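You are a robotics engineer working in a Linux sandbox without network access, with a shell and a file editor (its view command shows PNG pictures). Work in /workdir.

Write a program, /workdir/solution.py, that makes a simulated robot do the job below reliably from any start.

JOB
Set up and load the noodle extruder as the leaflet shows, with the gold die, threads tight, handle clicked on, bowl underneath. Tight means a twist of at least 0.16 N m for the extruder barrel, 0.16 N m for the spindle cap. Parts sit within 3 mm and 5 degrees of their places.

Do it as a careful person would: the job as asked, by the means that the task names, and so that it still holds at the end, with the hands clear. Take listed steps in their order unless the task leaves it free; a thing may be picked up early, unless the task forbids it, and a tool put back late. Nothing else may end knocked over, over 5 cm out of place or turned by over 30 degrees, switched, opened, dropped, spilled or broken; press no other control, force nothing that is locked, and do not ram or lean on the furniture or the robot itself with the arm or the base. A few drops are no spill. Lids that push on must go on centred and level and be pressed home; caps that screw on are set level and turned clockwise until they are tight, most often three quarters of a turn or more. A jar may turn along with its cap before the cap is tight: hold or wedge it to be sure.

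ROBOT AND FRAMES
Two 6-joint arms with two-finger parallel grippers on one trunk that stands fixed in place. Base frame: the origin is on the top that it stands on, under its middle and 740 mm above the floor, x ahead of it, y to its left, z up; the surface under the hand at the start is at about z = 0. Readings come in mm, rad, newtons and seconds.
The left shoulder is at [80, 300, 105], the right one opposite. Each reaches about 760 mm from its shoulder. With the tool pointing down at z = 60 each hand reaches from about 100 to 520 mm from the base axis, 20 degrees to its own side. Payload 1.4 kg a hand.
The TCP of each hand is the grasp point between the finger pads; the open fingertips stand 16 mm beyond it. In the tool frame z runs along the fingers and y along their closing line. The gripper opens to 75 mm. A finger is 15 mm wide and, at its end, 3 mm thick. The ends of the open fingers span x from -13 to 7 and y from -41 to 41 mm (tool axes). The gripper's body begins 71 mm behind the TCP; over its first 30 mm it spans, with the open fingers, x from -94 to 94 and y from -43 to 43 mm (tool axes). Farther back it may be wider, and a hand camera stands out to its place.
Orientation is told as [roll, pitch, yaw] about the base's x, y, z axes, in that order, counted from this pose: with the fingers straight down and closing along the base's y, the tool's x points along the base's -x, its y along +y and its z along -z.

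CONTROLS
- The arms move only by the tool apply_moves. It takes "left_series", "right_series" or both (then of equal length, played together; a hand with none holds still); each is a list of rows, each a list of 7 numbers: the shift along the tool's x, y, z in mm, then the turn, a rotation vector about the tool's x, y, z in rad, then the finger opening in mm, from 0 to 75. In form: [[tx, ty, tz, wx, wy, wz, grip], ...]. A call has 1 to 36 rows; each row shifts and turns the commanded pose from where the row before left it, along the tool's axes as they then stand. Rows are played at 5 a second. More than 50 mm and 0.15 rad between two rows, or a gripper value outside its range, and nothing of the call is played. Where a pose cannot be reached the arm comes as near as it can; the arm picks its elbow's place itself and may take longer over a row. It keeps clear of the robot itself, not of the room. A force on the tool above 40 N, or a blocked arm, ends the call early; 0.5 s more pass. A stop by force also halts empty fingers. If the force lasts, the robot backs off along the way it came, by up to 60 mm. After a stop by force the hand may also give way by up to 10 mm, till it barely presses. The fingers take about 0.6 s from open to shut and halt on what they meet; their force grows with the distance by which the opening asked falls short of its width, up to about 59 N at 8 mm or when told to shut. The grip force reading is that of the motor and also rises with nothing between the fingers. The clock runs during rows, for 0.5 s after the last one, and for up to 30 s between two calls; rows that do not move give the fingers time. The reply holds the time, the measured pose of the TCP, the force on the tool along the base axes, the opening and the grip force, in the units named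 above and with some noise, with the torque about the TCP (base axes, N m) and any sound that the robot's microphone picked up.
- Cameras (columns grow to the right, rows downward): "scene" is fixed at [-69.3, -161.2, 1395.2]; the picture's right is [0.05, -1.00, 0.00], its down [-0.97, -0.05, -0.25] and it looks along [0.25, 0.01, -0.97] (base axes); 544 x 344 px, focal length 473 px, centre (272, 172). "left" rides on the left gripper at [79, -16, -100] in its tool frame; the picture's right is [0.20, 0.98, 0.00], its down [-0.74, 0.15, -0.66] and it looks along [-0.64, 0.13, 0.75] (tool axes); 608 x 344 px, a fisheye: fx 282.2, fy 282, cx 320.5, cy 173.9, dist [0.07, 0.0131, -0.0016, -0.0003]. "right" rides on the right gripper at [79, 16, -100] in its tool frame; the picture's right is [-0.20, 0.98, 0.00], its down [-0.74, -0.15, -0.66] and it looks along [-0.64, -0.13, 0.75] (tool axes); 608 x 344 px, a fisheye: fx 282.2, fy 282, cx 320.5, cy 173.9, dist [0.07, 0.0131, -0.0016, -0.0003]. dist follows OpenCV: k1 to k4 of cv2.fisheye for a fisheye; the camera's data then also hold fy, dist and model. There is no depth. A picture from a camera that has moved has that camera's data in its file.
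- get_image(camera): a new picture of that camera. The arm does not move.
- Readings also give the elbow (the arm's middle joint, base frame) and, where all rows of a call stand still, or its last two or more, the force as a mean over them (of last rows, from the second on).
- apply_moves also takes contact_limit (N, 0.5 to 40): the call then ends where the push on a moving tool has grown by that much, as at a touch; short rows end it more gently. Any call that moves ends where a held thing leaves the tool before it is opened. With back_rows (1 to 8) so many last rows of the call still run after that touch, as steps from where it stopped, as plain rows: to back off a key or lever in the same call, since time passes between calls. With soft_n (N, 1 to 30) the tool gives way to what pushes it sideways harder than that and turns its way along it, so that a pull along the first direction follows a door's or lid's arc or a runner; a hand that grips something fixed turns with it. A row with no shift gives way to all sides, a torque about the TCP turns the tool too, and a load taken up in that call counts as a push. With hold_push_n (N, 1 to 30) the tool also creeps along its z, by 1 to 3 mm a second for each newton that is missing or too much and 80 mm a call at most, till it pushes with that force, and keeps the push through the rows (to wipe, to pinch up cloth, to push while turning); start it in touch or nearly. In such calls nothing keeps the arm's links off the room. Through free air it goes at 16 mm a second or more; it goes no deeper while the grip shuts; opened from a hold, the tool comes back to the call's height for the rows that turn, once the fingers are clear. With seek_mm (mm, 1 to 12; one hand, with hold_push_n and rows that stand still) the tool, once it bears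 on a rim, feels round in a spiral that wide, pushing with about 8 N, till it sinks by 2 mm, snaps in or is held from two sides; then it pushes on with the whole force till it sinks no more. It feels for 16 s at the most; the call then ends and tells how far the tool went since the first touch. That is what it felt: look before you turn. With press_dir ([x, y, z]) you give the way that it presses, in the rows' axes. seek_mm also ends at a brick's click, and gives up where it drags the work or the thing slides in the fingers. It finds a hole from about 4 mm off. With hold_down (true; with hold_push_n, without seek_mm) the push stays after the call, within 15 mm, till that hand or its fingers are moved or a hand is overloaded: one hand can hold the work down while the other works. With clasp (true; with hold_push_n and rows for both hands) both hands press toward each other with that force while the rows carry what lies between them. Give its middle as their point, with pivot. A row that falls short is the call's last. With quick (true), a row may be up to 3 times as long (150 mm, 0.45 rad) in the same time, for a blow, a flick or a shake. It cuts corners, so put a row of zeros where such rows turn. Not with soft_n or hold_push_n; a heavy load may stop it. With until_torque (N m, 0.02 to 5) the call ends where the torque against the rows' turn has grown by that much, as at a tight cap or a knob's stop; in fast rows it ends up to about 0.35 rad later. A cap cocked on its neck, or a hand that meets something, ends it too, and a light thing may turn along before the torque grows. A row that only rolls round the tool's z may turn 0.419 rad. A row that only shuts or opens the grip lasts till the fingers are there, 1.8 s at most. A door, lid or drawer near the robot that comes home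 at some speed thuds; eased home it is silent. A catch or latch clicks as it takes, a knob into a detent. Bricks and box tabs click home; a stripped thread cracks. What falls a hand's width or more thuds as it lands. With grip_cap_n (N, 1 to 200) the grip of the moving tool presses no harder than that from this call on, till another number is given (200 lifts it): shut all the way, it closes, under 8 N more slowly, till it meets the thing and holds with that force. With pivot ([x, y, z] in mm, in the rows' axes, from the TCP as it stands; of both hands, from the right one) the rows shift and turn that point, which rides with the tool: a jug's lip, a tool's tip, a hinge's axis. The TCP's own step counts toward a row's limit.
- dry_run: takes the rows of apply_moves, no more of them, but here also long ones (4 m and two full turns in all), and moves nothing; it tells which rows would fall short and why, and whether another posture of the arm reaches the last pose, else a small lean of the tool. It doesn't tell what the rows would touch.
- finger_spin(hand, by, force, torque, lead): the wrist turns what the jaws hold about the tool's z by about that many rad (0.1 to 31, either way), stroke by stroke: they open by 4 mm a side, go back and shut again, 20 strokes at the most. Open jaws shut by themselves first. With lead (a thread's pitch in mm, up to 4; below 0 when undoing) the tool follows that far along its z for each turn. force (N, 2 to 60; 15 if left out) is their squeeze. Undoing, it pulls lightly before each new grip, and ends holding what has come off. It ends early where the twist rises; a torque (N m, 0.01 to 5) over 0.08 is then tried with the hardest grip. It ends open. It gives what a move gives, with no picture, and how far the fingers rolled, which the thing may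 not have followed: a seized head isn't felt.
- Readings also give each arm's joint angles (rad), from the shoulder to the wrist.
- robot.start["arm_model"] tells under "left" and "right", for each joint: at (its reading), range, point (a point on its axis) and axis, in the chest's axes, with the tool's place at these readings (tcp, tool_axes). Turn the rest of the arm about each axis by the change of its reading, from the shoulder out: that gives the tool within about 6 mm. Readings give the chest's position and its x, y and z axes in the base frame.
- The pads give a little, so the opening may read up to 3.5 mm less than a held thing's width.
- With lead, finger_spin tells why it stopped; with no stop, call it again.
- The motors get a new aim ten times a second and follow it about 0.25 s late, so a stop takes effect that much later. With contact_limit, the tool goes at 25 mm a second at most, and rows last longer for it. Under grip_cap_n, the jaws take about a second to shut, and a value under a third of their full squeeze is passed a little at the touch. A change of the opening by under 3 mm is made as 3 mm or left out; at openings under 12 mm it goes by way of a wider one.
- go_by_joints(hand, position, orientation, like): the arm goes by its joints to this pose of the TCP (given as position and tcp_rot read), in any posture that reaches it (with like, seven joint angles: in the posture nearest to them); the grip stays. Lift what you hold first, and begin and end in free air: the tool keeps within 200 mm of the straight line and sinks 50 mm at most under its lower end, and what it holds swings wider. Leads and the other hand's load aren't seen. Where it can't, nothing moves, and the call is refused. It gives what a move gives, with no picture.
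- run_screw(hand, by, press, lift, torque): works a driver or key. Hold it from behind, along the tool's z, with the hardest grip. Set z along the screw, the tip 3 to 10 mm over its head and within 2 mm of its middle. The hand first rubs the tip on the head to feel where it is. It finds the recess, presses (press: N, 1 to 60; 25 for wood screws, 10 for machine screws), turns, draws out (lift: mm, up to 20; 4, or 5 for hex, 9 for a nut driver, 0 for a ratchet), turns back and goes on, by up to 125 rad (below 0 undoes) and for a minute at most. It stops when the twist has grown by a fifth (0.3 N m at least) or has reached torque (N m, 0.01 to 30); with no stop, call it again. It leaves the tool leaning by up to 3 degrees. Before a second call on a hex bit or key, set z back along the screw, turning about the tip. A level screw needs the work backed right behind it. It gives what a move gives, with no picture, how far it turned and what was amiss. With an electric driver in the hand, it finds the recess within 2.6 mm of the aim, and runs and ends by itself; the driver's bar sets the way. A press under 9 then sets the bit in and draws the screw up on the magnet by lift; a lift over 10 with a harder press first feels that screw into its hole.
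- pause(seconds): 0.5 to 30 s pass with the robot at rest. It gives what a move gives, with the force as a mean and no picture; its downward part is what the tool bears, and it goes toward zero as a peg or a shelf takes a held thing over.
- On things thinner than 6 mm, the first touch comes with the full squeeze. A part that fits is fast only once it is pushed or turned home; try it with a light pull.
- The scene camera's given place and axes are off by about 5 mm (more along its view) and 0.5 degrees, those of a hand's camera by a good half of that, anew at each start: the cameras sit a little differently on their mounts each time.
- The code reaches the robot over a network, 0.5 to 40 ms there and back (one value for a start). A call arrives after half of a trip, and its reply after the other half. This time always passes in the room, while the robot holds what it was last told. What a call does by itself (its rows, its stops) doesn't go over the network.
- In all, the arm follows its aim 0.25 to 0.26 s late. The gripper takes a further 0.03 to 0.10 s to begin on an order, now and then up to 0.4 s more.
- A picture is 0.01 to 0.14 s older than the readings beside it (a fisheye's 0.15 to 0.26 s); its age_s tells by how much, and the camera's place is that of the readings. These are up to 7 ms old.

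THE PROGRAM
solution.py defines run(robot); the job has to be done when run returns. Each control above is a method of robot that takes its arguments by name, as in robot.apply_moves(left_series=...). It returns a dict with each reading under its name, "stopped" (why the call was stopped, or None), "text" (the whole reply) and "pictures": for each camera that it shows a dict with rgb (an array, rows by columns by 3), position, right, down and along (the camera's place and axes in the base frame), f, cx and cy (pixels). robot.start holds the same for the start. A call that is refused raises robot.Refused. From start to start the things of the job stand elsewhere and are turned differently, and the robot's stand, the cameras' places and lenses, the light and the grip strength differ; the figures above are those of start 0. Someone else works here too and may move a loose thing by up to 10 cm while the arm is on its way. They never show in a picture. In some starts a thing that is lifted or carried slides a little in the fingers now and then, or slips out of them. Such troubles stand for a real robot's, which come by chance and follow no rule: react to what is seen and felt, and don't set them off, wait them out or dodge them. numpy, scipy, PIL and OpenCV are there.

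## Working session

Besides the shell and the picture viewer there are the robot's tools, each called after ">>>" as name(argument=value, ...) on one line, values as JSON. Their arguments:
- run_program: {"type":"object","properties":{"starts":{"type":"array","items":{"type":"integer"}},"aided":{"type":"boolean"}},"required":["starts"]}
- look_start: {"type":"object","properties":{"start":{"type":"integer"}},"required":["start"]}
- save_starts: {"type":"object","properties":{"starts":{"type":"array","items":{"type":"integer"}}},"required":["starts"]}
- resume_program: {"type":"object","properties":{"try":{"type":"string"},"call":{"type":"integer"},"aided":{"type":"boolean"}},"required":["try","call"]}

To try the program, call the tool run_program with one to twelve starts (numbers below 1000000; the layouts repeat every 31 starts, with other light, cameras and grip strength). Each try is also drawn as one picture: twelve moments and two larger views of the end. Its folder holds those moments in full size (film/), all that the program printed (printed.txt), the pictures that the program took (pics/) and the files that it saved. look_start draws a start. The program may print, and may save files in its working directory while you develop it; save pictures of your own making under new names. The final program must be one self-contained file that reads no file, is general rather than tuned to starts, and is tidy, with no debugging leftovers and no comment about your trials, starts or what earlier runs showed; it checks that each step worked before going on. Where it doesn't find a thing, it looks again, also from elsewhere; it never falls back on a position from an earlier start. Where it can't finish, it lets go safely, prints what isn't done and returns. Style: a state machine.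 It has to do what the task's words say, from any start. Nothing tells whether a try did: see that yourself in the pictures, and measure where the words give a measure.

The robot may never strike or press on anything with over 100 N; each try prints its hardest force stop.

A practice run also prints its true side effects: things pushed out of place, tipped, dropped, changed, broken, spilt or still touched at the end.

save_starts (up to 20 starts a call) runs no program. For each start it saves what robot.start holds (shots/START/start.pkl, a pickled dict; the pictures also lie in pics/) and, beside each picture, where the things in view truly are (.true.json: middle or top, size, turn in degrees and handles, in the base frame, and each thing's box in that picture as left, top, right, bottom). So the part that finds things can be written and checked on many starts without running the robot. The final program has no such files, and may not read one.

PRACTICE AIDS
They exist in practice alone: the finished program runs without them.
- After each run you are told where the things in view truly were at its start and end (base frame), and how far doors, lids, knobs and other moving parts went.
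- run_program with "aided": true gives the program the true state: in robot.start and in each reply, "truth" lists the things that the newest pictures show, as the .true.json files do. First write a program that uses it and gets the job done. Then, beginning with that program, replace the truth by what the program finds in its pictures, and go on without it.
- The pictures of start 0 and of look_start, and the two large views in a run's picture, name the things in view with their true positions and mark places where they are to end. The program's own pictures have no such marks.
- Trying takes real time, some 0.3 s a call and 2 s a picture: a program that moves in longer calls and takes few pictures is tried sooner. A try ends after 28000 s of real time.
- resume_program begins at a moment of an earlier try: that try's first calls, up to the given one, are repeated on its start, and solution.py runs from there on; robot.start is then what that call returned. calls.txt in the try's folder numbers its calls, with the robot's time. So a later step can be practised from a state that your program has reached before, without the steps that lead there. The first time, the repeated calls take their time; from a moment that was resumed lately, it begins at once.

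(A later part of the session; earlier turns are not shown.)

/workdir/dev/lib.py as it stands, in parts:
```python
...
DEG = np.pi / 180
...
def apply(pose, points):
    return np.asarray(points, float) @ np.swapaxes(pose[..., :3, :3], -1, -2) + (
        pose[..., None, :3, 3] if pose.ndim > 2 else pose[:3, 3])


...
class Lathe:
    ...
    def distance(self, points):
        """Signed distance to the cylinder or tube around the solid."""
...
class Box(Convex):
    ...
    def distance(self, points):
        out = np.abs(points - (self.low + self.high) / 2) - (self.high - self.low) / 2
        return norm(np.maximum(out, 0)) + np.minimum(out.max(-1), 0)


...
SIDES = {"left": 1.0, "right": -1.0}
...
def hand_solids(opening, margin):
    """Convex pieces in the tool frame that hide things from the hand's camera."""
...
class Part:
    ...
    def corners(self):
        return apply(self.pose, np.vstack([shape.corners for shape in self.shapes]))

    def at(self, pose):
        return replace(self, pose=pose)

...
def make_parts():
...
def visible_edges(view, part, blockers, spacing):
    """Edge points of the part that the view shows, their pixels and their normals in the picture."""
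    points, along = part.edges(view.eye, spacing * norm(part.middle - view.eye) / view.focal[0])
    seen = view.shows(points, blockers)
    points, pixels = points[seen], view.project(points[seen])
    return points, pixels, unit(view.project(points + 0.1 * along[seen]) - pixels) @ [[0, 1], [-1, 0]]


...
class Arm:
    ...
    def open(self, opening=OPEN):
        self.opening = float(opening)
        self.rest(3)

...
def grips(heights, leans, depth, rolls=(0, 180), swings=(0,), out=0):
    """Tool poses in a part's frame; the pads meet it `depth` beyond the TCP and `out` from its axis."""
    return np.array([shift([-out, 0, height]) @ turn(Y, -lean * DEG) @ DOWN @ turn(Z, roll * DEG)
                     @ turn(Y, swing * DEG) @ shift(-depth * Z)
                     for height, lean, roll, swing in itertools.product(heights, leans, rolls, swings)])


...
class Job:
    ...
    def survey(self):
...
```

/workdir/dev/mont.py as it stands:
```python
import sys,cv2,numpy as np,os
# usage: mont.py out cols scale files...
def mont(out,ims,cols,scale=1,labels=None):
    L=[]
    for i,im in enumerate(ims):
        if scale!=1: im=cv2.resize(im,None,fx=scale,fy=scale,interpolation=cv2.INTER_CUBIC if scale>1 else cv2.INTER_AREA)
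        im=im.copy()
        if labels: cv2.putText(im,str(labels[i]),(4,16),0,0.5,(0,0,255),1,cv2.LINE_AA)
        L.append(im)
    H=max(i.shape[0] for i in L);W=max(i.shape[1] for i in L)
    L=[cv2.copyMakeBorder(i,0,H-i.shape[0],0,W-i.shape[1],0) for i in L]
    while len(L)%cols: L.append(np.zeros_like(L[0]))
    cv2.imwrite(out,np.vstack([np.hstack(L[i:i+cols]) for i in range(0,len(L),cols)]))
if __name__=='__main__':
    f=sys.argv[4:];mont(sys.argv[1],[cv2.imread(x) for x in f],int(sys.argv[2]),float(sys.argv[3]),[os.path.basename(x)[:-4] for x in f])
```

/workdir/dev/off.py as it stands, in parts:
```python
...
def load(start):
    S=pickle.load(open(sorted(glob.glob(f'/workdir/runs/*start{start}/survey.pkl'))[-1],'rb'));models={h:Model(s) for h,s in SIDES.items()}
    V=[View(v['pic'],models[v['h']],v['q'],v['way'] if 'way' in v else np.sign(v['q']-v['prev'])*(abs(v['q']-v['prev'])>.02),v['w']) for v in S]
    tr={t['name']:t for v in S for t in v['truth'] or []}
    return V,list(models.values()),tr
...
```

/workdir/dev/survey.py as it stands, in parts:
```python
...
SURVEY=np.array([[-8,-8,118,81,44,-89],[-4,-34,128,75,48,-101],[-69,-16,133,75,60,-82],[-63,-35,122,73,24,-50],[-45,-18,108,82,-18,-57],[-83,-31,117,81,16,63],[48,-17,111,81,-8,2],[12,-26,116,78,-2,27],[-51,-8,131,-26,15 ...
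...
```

```bash
cd /workdir; cut -c1-190 runs/030_start33/out.txt | head -90; echo; cut -c1-190 runs/030_start38/out.txt | tail -32
```

```text
[0] == SURVEY gold die t=0 real=0
[114]   identify {'stand': [315.0, -3.0, 6.0]}
[114]   identify {'bowl': [291.0, -409.0, 28.0], 'handle': [300.0, -314.0, 19.0], 'gold die': [370.0, 350.0, 16.0], 'slotted die': [316.0, 409.0, 20.0], 'barrel': [344.0, 152.0, 35.0], 'doug
[117]   fit#1 stand sup 0.71 n2 d [-1.4 -2.1  1.2] rot 0.2
[117] == PICK gold die t=292 real=229
[117]   plan left lean 35 relay False
[121]   fit#2 gold die sup 0.58 n2 d [-0.9  1.5  2.4] rot 2.6
[124]   fit#3 gold die sup 0.68 n2 d [-1.3  0.9 -0.1] rot 1.6
[126]   settled [-0.8  0.4 -0. ]
[128]   TRUTH moved extruder barrel [320.0, 172.0, 36.0] -> [310.0, 175.0, 36.0] 74.0 149.0
[128]   shut left 43.5
[129]   TRUTH moved extruder barrel [310.0, 175.0, 36.0] -> [304.0, 177.0, 36.0] 149.0 154.0
[131]   fit#4 gold die sup 0.72 n1 d [ 3.5 -1.8 -0.5] rot 2.8
[131] == CARRY gold die t=313 real=249
[135]   fit#5 stand sup 0.61 n2 d [2.2 6.  1. ] rot 1.0
[141]   fit#6 stand sup 0.68 n2 d [-0.9 -4.4  0.4] rot 0.8
[141]   fit#7 gold die sup 0.64 n1 d [ 0.1 -0.   0. ] rot 0.2
[141]   CLOSE gold die c [ -7.1  -0.7 138.6] foot [ -7.3  -0.7 127.6] tilt 0.7 true c [ -6.7  -0.5 137.5] tilt 2 eyes [array([-94., -95., 197.]), array([ 173., -115.,  149.])]
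[143] == SEAT gold die t=340 real=282
[147]   fit#8 stand sup 0.68 n2 d [ 0.3 -0.4 -0.9] rot 0.2
[147]   fit#9 gold die sup 0.65 n1 d [-0.  -0.5 -0.4] rot 1.1
[147]   CLOSE gold die c [ -1.7  -0.7 111.2] foot [ -1.8  -1.  100.2] tilt 1.3 true c [ -1.6   0.1 110.5] tilt 1 eyes [array([-90., -95., 170.]), array([ 173., -115.,  149.])]
[157]   settled [-0.4 -0.5  1.1]
[166]   lower 13.4/14.0 off [-0.6 -0.6] F [-0.3 -0.2 -0.4]
[169] == CHECK gold die t=364 real=306
[176]   fit#10 stand sup 0.62 n2 d [-0.7 -0.3  0. ] rot 0.3
[176]   fit#11 gold die sup 0.59 n2 d [-1.  -0.5 -4.9] rot 2.2
[176]   CLOSE gold die c [ 0.5 -1.  92.1] foot [ 0.9 -1.  81.1] tilt 2.2 true c [ 0.3 -0.  91.5] tilt 0 eyes [array([-115.,   64.,  239.]), array([  36., -179.,  223.])]
[176] == PICK barrel t=380 real=318
[176]   plan left lean 90 relay False
[183]   fit#12 barrel sup 0.38 n2 d [-13.    4.4  -1.6] rot 1.8
PICK: the barrel lies differently
[183] == RECOVER barrel t=403 real=332
[184] == PICK barrel t=404 real=333
[184]   plan left lean 90 relay False
[188]   fit#13 barrel sup 0.70 n2 d [-4.3  1.2  0.5] rot 1.2
[191]   fit#14 barrel sup 0.69 n2 d [1.5 0.5 1.2] rot 0.2
[194]   settled [-0.7  0.8 -0.6]
[196]   shut left 50.0
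[199]   fit#15 barrel sup 0.68 n1 d [-0.8 -0.5  0.5] rot 0.3
[199] == CARRY barrel t=421 real=347
[202]   fit#16 stand sup 0.65 n2 d [1.3 4.6 0.9] rot 0.4
[208]   fit#17 stand sup 0.63 n2 d [-0.2 -0.5 -0.3] rot 0.2
[208]   fit#18 barrel sup 0.67 n1 d [-0.1 -0.   0.1] rot 0.4
[208]   CLOSE barrel c [ -2.4   0.7 171.8] foot [ -2.2   1.1 132.8] tilt 0.6 true c [ -6.5   2.5 169.5] tilt 0 eyes [array([ -23., -101.,  113.]), array([234., -89., 204.])]
[213] == SEAT barrel t=450 real=379
[217]   fit#19 stand sup 0.63 n2 d [-3.7 -1.1  0.2] rot 0.6
[217]   fit#20 barrel sup 0.62 n1 d [-0.1 -0.  -0.1] rot 0.1
[217]   CLOSE barrel c [ -1.4   0.9 137.1] foot [-2.   0.8 98.1] tilt 1.0 true c [ -4.6   0.3 135.5] tilt 1 eyes [array([ -25., -101.,   80.]), array([233., -90., 203.])]
[226]   settled [ 0.1  0.5 -0.3]
[230]   fit#21 stand sup 0.64 n2 d [-2.8 -0.8 -0.7] rot 0.4
[230]   fit#22 barrel sup 0.60 n1 d [ 0.2 -0.   0.1] rot 0.2
[230]   CLOSE barrel c [ -2.3   2.8 139.5] foot [ -2.1   2.9 100.5] tilt 0.2 true c [ -3.7  -0.7 137.5] tilt 0 eyes [array([-23., -99.,  82.]), array([233., -89., 205.])]
[240]   settled [0.3 0.3 0.4]
[244]   fit#23 stand sup 0.66 n2 d [2.6 5.2 1.2] rot 0.7
[244]   fit#24 barrel sup 0.61 n1 d [-0.  0. -0.] rot 0.1
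[244]   CLOSE barrel c [  6.3  -1.8 138. ] foot [ 5.9 -2.1 99. ] tilt 0.8 true c [ -1.9  -2.9 137.5] tilt 1 eyes [array([ -16., -104.,   81.]), array([234., -89., 204.])]
[254]   settled [-0.  -1.8  1.2]
[259]   lower 0.0/16.0 off [ 0.2 -0.7] F [ 0.5 -1.6 -1.1]
[271]   RUB [-2.3  0.1  6.7]
[272]   TRUTH moved round hole die [298.0, 14.0, 92.0] -> [298.0, 14.0, 96.0] 73.0 71.0
[276]   lower 6.8/13.0 off [1.5 0.1] F [-0.4 -1.4  1.4]
SEAT: the barrel does not go in
[276] == RECOVER barrel t=506 real=449
[278] == CARRY barrel t=509 real=452
[281]   fit#25 stand sup 0.62 n2 d [ 0.5 -1.8 -0.1] rot 0.6
[286]   fit#26 stand sup 0.64 n2 d [-0.1 -0.2  0. ] rot 0.1
[286]   fit#27 barrel sup 0.69 n1 d [ 0.3 -0.2  0.3] rot 0.7
[286]   CLOSE barrel c [ -1.3   0.5 173.7] foot [ -0.6   1.1 134.7] tilt 1.5 true c [ -6.5   2.5 171.5] tilt 1 eyes [array([ -21., -101.,  115.]), array([215., -50., 217.])]
[288] == SEAT barrel t=519 real=465
[292]   fit#28 stand sup 0.63 n2 d [-3.3 -1.5 -0. ] rot 0.5
[292]   fit#29 barrel sup 0.67 n1 d [-0.2 -0.  -0.1] rot 0.2
[292]   CLOSE barrel c [ -3.4  -0.2 136.9] foot [-3.6 -0.3 97.9] tilt 0.4 true c [ -5.6   0.4 135.5] tilt 1 eyes [array([ -27., -102.,   80.]), array([214., -51., 218.])]
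[297]   settled [ 0.3 -0.5  0.3]
[301]   fit#30 stand sup 0.68 n2 d [-0.9  5.7  0.1] rot 0.5
[301]   fit#31 barrel sup 0.63 n1 d [ 0.   0.  -0.1] rot 0.1
[301]   CLOSE barrel c [  6.3  -0.  139.1] foot [  6.2   0.2 100.1] tilt 0.3 true c [ -2.5   2.2 137.5] tilt 0 eyes [array([ -15., -102.,   81.]), array([215., -50., 218.])]
[311]   settled [-0.  -1.3  1.5]
[315]   fit#32 stand sup 0.67 n2 d [-2.6 -3.5 -0. ] rot 1.1
[315]   fit#33 barrel sup 0.68 n1 d [ 0.2 -0.1  0.1] rot 0.3
[315]   CLOSE barrel c [ -3.2  -1.6 140.7] foot [ -2.9  -0.7 101.7] tilt 1.3 true c [ -6.7  -0.5 138.5] tilt 1 eyes [array([ -25., -103.,   81.]), array([215., -51., 218.])]
[325]   settled [0.7 0.6 0.9]
[333]   lower 5.3/16.0 off [ 1.  -0.8] F [-0.7 -0.4 -0.2]
[345]   RUB [ 0.1  3.9 10.4]
[355]   lower 11.0/13.0 off [-1.  -1.6] F [-1.8  0.8  1.9]
[358] == CHECK barrel t=582 real=543
[365]   fit#34 stand sup 0.65 n2 d [ 1.2 -2.8 -0.3] rot 1.4
[365]   fit#35 barrel sup 0.58 n2 d [-0.8  0.8  0.9] rot 0.5
[365]   CLOSE barrel c [ -1.3  -1.2 127.7] foot [-1.1 -1.  88.7] tilt 0.5 true c [ -0.6   0.1 125.5] tilt 0 eyes [array([-102., -128.,  243.]), array([209., -18., 213.])]
[365] == SCREW barrel t=599 real=554

[132]   fit#4 gold die sup 0.70 n1 d [ 2.3 -2.4  0.3] rot 3.6
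[132] == CARRY gold die t=314 real=274
[136]   fit#5 stand sup 0.72 n2 d [2.  2.6 0.5] rot 0.4
[142]   fit#6 stand sup 0.70 n2 d [ 0.2 -1.7  1.6] rot 0.9
[142]   fit#7 gold die sup 0.72 n1 d [-0.8  0.7  0.6] rot 0.2
[142]   CLOSE gold die c [ -4.6   1.3 137. ] foot [ -4.8   1.2 126. ] tilt 1.3 true c [ -5.5   1.6 135.5] tilt 1 eyes [array([-119.,  -58.,  197.]), array([ 170., -186.,  186.])]
[143] == SEAT gold die t=338 real=304
[147]   fit#8 stand sup 0.75 n2 d [-0.2 -0.1  0.2] rot 0.4
[147]   fit#9 gold die sup 0.68 n1 d [ 0.5 -0.5 -0.3] rot 0.3
[147]   CLOSE gold die c [ -1.3   0.4 110.5] foot [-1.3  0.4 99.5] tilt 0.1 true c [ -1.6   0.6 109.5] tilt 1 eyes [array([-117.,  -60.,  168.]), array([ 170., -186.,  186.])]
[152]   settled [ 0.1 -0.1  0.6]
[161]   lower 13.4/14.0 off [ 0.2 -0.1] F [-0.5 -0.3  0. ]
[164] == CHECK gold die t=357 real=325
[170]   fit#10 stand sup 0.67 n2 d [ 0.   0.5 -1. ] rot 0.2
[170]   fit#11 gold die sup 0.56 n2 d [-0.8  0.4 -5.2] rot 2.7
[170]   CLOSE gold die c [-0.9 -0.7 92.1] foot [-0.8 -1.3 81.2] tilt 2.9 true c [-0.9 -0.6 91.5] tilt 0 eyes [array([-61., -81., 255.]), array([ 184., -169.,  147.])]
[170] == PICK barrel t=366 real=332
[170]   plan left lean 120 relay True
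[177]   fit#12 barrel sup 0.58 n2 d [-1.4 -1.9  0. ] rot 0.5
[180]   fit#13 barrel sup 0.57 n2 d [ 0.1  0.1 -0.5] rot 0.5
[182]   settled [-0.2  0.1  0.6]
[184]   shut left 58.7
PICK: the fingers did not close on the barrel
[184] == RECOVER barrel t=402 real=361
[188] == PICK barrel t=408 real=365
PICK: no grasp takes the barrel to its place
[188] == RECOVER barrel t=408 real=372
[192] == PICK barrel t=420 real=378
PICK: no grasp takes the barrel to its place
[192] == RECOVER barrel t=420 real=384
[193] == PICK barrel t=427 real=388
[193] END ['barrel', 'dough', 'piston', 'cap', 'handle', 'bowl'] t=427 real=388
```

```bash
cd /workdir; cat > dev/sf.py <<'E'
"""show fits: sf.py rundir n[,m] ..."""
import sys,os;sys.path.insert(0,'/workdir/dev')
from off import *
def get(d,n): return pickle.load(open(glob.glob(f'/workdir/runs/{d}/fits/{n}.pkl')[0],'rb'))
def draw(v,parts,blockers=(),z=1.3,crop=False):
    im=cv2.resize(v.rgb[...,::-1],None,fx=z,fy=z,interpolation=cv2.INTER_CUBIC)
    for p,c in zip(parts,[(255,0,255),(0,0,255),(255,0,0)]):
        U=visible_edges(v,p,[b for b in blockers if b.name!=p.name],5)[1]
        for u in (U+.5)*z-.5: cv2.circle(im,(int(u[0]*8),int(u[1]*8)),8,c,-1,cv2.LINE_AA,3)
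    return im[::-1,::-1]
if __name__=='__main__':
    rows=[]
    for a in sys.argv[2:]:
        F=[get(sys.argv[1],n) for n in a.split(',')];V=F[-1][2]
        r=[draw(v,[f[0] for f in F],F[0][3]) for v in V]
        rows+=r
    if len(rows)%2: rows.append(rows[0]*0)
    cv2.imwrite('/workdir/view/a.png',np.vstack([np.hstack(rows[i:i+2]) for i in range(0,len(rows),2)]))
E
python3 dev/sf.py 030_start33 19,20 23,24; cut -c1-190 runs/030_start33/out.txt | tail -n +91 | grep -v "fit#" | head -40
```

```text
[386]   twists [ 0.03  0.    0.02  0.06  0.    0.03  0.03  0.05  0.05  0.11  0.01 -0.01  0.01]
[394]   shut right 50.0
[407]   twists [0.04 0.05 0.06 0.08 0.12 0.09 0.05 0.09 0.07 0.06 0.   0.05 0.05]
[414]   shut right 50.3
[427]   twists [ 0.08  0.09  0.07  0.11  0.08  0.07  0.09  0.09  0.08  0.06 -0.01  0.06  0.07]
[434]   shut right 50.3
[447]   twists [0.   0.01 0.05 0.05 0.09 0.07 0.05 0.05 0.09 0.06 0.06 0.05 0.1 ]
[454]   shut right 50.3
[467]   twists [0.1  0.03 0.12 0.09 0.08 0.1  0.06 0.07 0.05 0.02 0.09 0.02 0.07]
[474]   shut right 50.0
[487]   twists [0.04 0.08 0.09 0.09 0.05 0.08 0.11 0.06 0.05 0.12 0.11 0.07 0.08]
[494]   shut right 50.3
[507]   twists [0.06 0.07 0.11 0.06 0.06 0.12 0.18 0.28 0.24 0.31 0.17 0.16 0.31]
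[515]   shut right 50.3
[525]   twists [0.08 0.22 0.1  0.22 0.17 0.27 0.28]
[525] == CHECK barrel t=832 real=796
[531]   CLOSE barrel c [  1.2  -3.2 129.6] foot [ 1.4 -2.7 90.6] tilt 0.7 true c [ -0.6   0.1 119.5] tilt 0 eyes [array([ 111., -109.,  279.]), array([-200.,  -93.,  173.])]
[531] == SCREW barrel t=848 real=809
[551]   twists [0.06 0.06 0.05 0.04 0.02 0.07 0.06 0.06 0.05 0.06 0.07 0.03 0.02]
[557]   shut right 50.3
[570]   twists [0.22 0.16 0.19 0.16 0.06 0.24 0.17 0.15 0.22 0.11 0.23 0.11 0.22]
[577]   shut right 50.3
[586]   TRUTH moved noodle extruder stand [288.0, 10.0, 47.0] -> [284.0, 7.0, 47.0] -90.0 -93.0
[586]   TRUTH moved round hole die [294.0, 10.0, 92.0] -> [290.0, 7.0, 92.0] 66.0 63.0
[590]   twists [0.06 0.38 0.24 0.23 0.2  0.21 0.15 0.16 0.31 0.02 0.28 0.05 0.13]
[601]   shut right 50.0
[614]   twists [0.19 0.22 0.17 0.08 0.25 0.15 0.34 0.11 0.29 0.22 0.19 0.23 0.23]
[621]   shut right 49.6
[634]   twists [0.27 0.17 0.2  0.11 0.23 0.18 0.16 0.12 0.09 0.2  0.15 0.16 0.13]
[642]   shut right 49.3
[655]   twists [0.27 0.2  0.23 0.16 0.2  0.24 0.24 0.23 0.12 0.28 0.23 0.21 0.04]
[662]   shut right 49.6
[675]   twists [0.35 0.07 0.33 0.21 0.12 0.24 0.2  0.25 0.04 0.26 0.14 0.29 0.16]
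[682]   shut right 49.6
[691]   twists [0.17 0.16 0.14 0.18 0.27 0.32]
[691] == CHECK barrel t=1085 real=1071
CHECK: the stand is not where it was
[697] == RECOVER barrel t=1099 real=1082
[701] == FIND barrel t=1105 real=1085
[701] END ['barrel', 'dough', 'piston', 'cap', 'handle', 'bowl'] t=1105 real=1085
```

View /workdir/view/a.png

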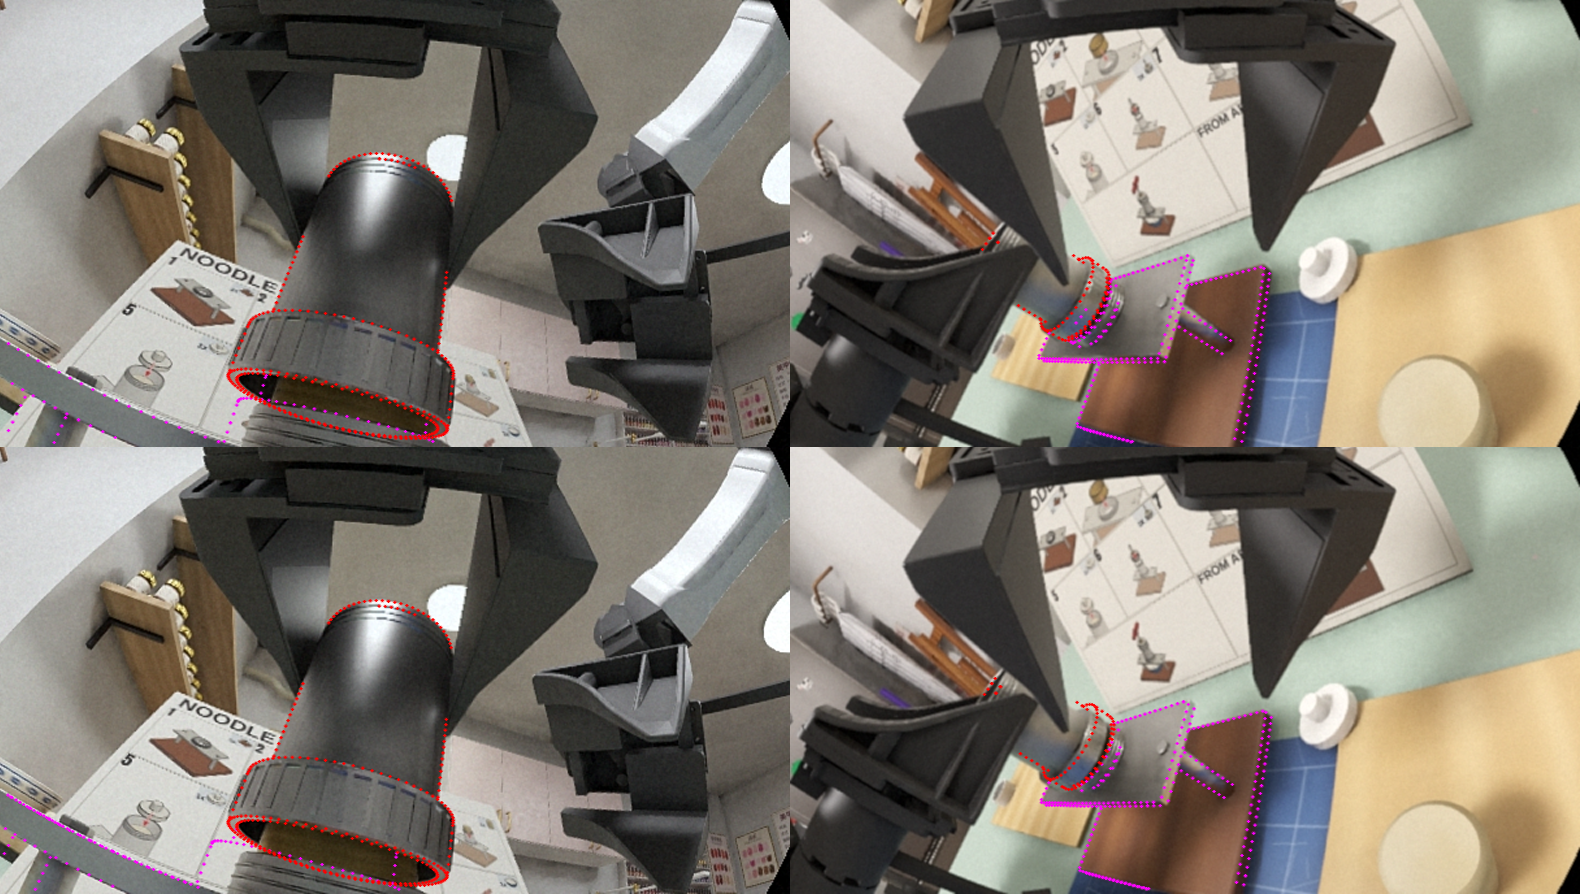

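```bash
cd /workdir; grep -n "^\[531\]\|^\[697\]" runs/030_start33/out.txt | cut -c1-150; N=$(grep "^\[531\].*fit#" runs/030_start33/out.txt | sed 's/.*fit#\([0-9]*\).*/\1/' | paste -sd,); python3 dev/sf.py 030_start33 $N; cp view/a.png view/b.png;  python3 dev/sf.py 030_start38 12 13; python3 -c "
import cv2,numpy as np
cv2.imwrite('view/a.png',np.vstack([cv2.imread('view/b.png'),cv2.imread('view/a.png')]))"
cat > dev/t22.py <<'E'
from off import *
from survey import SURVEY
for s in (33,37,38,39,40,41,42,43,44,45):
    S=pickle.load(open(sorted(glob.glob(f'/workdir/runs/*start{s}/survey.pkl'))[-1],'rb'))
    for h,side in SIDES.items():
        q=np.array([v['q'] for v in S if v['h']==h]);g=SURVEY*[side,1,1,1,side,side];d=np.diff(np.vstack([q[0],g]),axis=0);lag=(g-q[1:])/DEG;sg=np.sign(d)
        up=np.array([np.median(lag[sg[:,j]>0,j]) for j in range(6)]);dn=np.array([np.median(lag[sg[:,j]<0,j]) for j in range(6)]);sd=np.std(lag-np.where(sg>0,up,dn),axis=0)
        if h=='left' or s<38: print(s,h[0],'half',(up-dn)/2,'mid',(up+dn)/2,'sd',sd)
E
cd dev; python3 t22.py
```

```text
115:[531]   fit#44 stand sup 0.52 n2 d [ 4.1 -1.2 -3.3] rot 0.7
116:[531]   fit#45 barrel sup 0.61 n2 d [-1.  -1.5  0.6] rot 0.2
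117:[531]   CLOSE barrel c [  1.2  -3.2 129.6] foot [ 1.4 -2.7 90.6] tilt 0.7 true c [ -0.6   0.1 119.5] tilt 0 eyes [array([ 111., -109.,  279.]), ar
118:[531] == SCREW barrel t=848 real=809
145:[697]   fit#54 stand sup 0.35 n2 d [ 0.9 -7.6  1. ] rot 2.8
147:[697] == RECOVER barrel t=1099 real=1082
33 l half [0.06 0.07 0.07 0.05 0.16 0.02] mid [-0.04  0.01  0.03 -0.06  0.04 -0.05] sd [0.1  0.17 0.2  0.28 0.15 0.23]
33 r half [0.08 0.13 0.17 0.15 0.19 0.32] mid [-0.03 -0.03  0.03 -0.15  0.   -0.02] sd [0.28 0.2  0.16 0.26 0.23 0.4 ]
37 l half [0.1  0.24 0.24 0.16 0.26 0.17] mid [-0.01 -0.02 -0.12  0.02  0.06 -0.01] sd [0.2  0.21 0.2  0.29 0.15 0.32]
37 r half [0.19 0.15 0.3  0.29 0.35 0.26] mid [-0.04  0.04 -0.09 -0.09 -0.04  0.05] sd [0.26 0.17 0.24 0.29 0.17 0.36]
38 l half [0.12 0.2  0.23 0.11 0.28 0.29] mid [-0.03 -0.1   0.08 -0.2  -0.01  0.11] sd [0.17 0.17 0.18 0.28 0.19 0.19]
39 l half [0.13 0.11 0.12 0.34 0.34 0.11] mid [-0.01 -0.03  0.17 -0.01 -0.13  0.03] sd [0.24 0.42 0.65 0.59 0.16 0.41]
40 l half [0.26 0.09 0.14 0.25 0.33 0.08] mid [ 0.01 -0.06  0.07 -0.07 -0.05  0.07] sd [0.31 0.19 0.38 0.39 0.13 0.36]
41 l half [0.23 0.37 0.25 0.56 0.35 0.08] mid [-0.02  0.22 -0.25 -0.05  0.06  0.16] sd [0.55 0.41 0.5  0.45 0.29 0.7 ]
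42 l half [0.18 0.1  0.23 0.23 0.21 0.29] mid [ 0.15 -0.11  0.18 -0.17 -0.09 -0.13] sd [0.14 0.25 0.23 0.25 0.19 0.22]
43 l half [0.15 0.23 0.15 0.13 0.21 0.15] mid [-0.04 -0.03  0.17 -0.22 -0.04  0.05] sd [0.13 0.14 0.23 0.2  0.13 0.17]
44 l half [0.02 0.26 0.3  0.13 0.32 0.19] mid [-0.03  0.05  0.1  -0.22 -0.03  0.01] sd [0.18 0.18 0.22 0.27 0.18 0.28]
45 l half [0.07 0.19 0.18 0.12 0.35 0.25] mid [ 0.04  0.03  0.14 -0.14 -0.06  0.04] sd [0.22 0.13 0.25 0.2  0.16 0.25]
```

View /workdir/view/a.png

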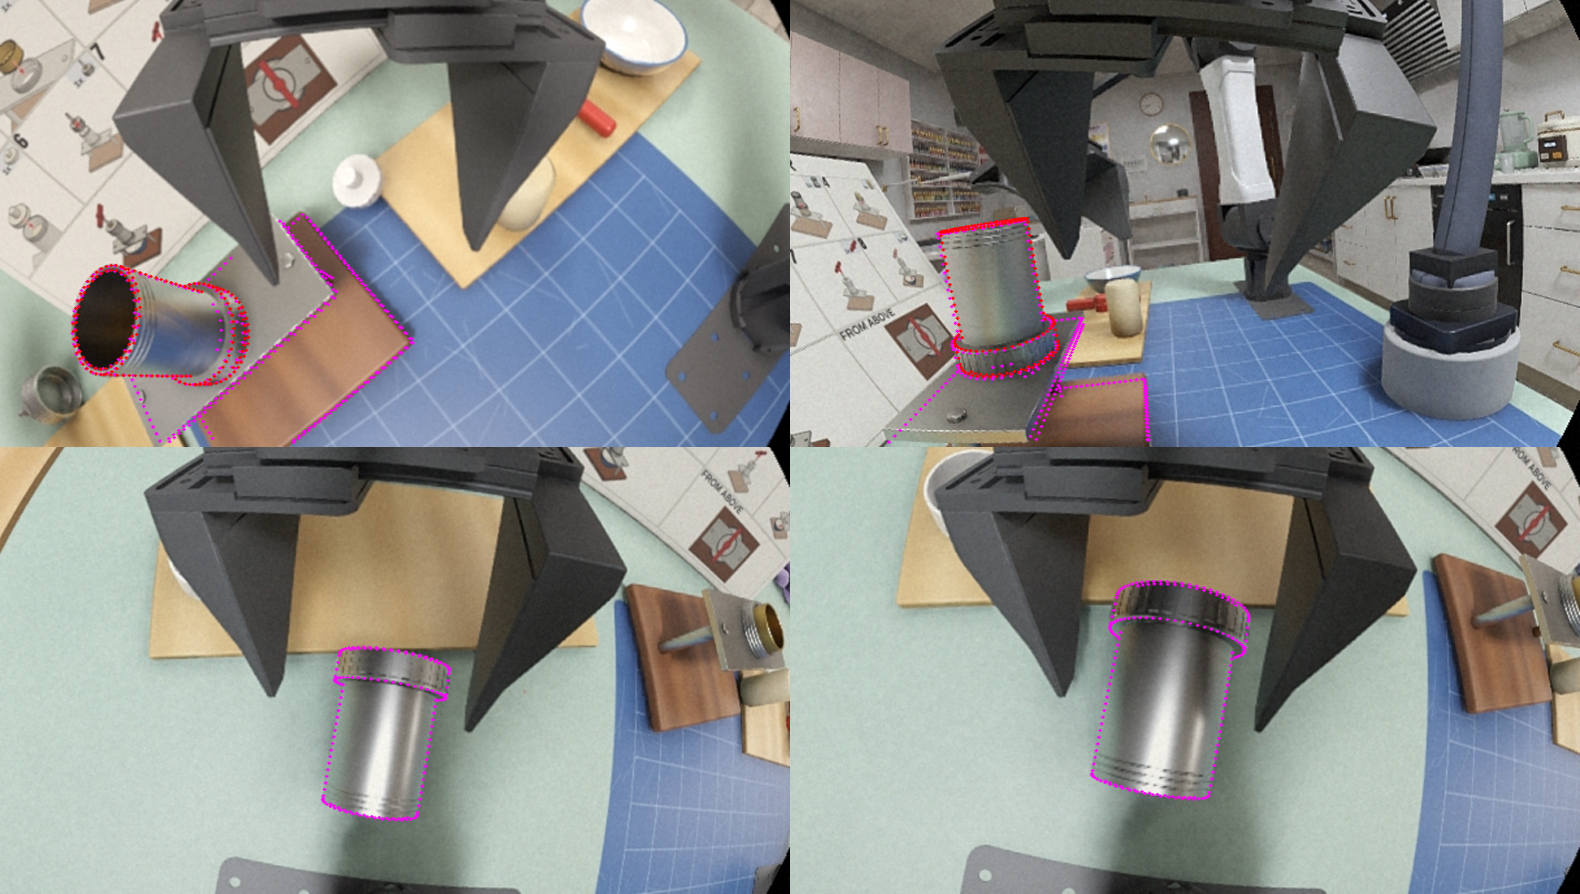

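```bash
cd /workdir; cat > dev/t23.py <<'E'
from off import *
P=make_parts()
for name,w,hs,ls,dep in (('barrel',50,(8,44,58),(35,50,65,80,90,105,120,135,150),3),('cap',57.4,(15,),(45,60,72,85,100,115,130),3)):
    p=P[name].at(np.eye(4))
    for h in hs:
        for roll in (0,180):
            out=[]
            for l in ls:
                g=grips([h],[l],dep,[roll])[0];ww=60 if h==8 else w
                S=hand_solids(ww,0)[:6]
                pts=np.vstack([s.corners[rng] for s in S for rng in [slice(None)]]);A=np.random.default_rng(0).dirichlet(np.ones(8)*.3,4000)
                pts=np.vstack([A@s.corners for s in S]+[A@hand_solids(ww,0)[6].corners]);out.append(p.distance(apply(g,pts)).min().round(1))
            print(name,h,roll,dict(zip(ls,map(float,out))))
E
cd dev; python3 t23.py
```

```text
barrel 8 0 {35: 0.0, 50: 0.0, 65: 0.0, 80: 0.0, 90: 0.0, 105: 0.0, 120: 0.0, 135: 0.0, 150: 0.0}
barrel 8 180 {35: 0.0, 50: 0.0, 65: 0.0, 80: 0.0, 90: 0.0, 105: 0.0, 120: 0.0, 135: 0.0, 150: 0.0}
barrel 44 0 {35: 0.0, 50: 0.0, 65: 0.0, 80: 0.0, 90: 0.0, 105: 0.0, 120: 0.0, 135: 0.0, 150: -1.3}
barrel 44 180 {35: 0.0, 50: 0.0, 65: 0.0, 80: 0.0, 90: 0.0, 105: -3.3, 120: -3.5, 135: -3.7, 150: -3.7}
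barrel 58 0 {35: 0.0, 50: 0.0, 65: 0.0, 80: 0.0, 90: 0.0, 105: 0.0, 120: 0.0, 135: 0.0, 150: 0.0}
barrel 58 180 {35: 0.0, 50: 0.0, 65: 0.0, 80: 0.0, 90: 0.0, 105: 0.0, 120: -3.6, 135: -3.7, 150: -3.6}
cap 15 0 {45: 0.0, 60: 0.0, 72: 0.0, 85: 0.0, 100: 0.0, 115: 0.0, 130: 0.0}
cap 15 180 {45: 0.0, 60: 0.0, 72: 0.0, 85: 0.0, 100: 0.0, 115: 0.0, 130: 0.0}
```

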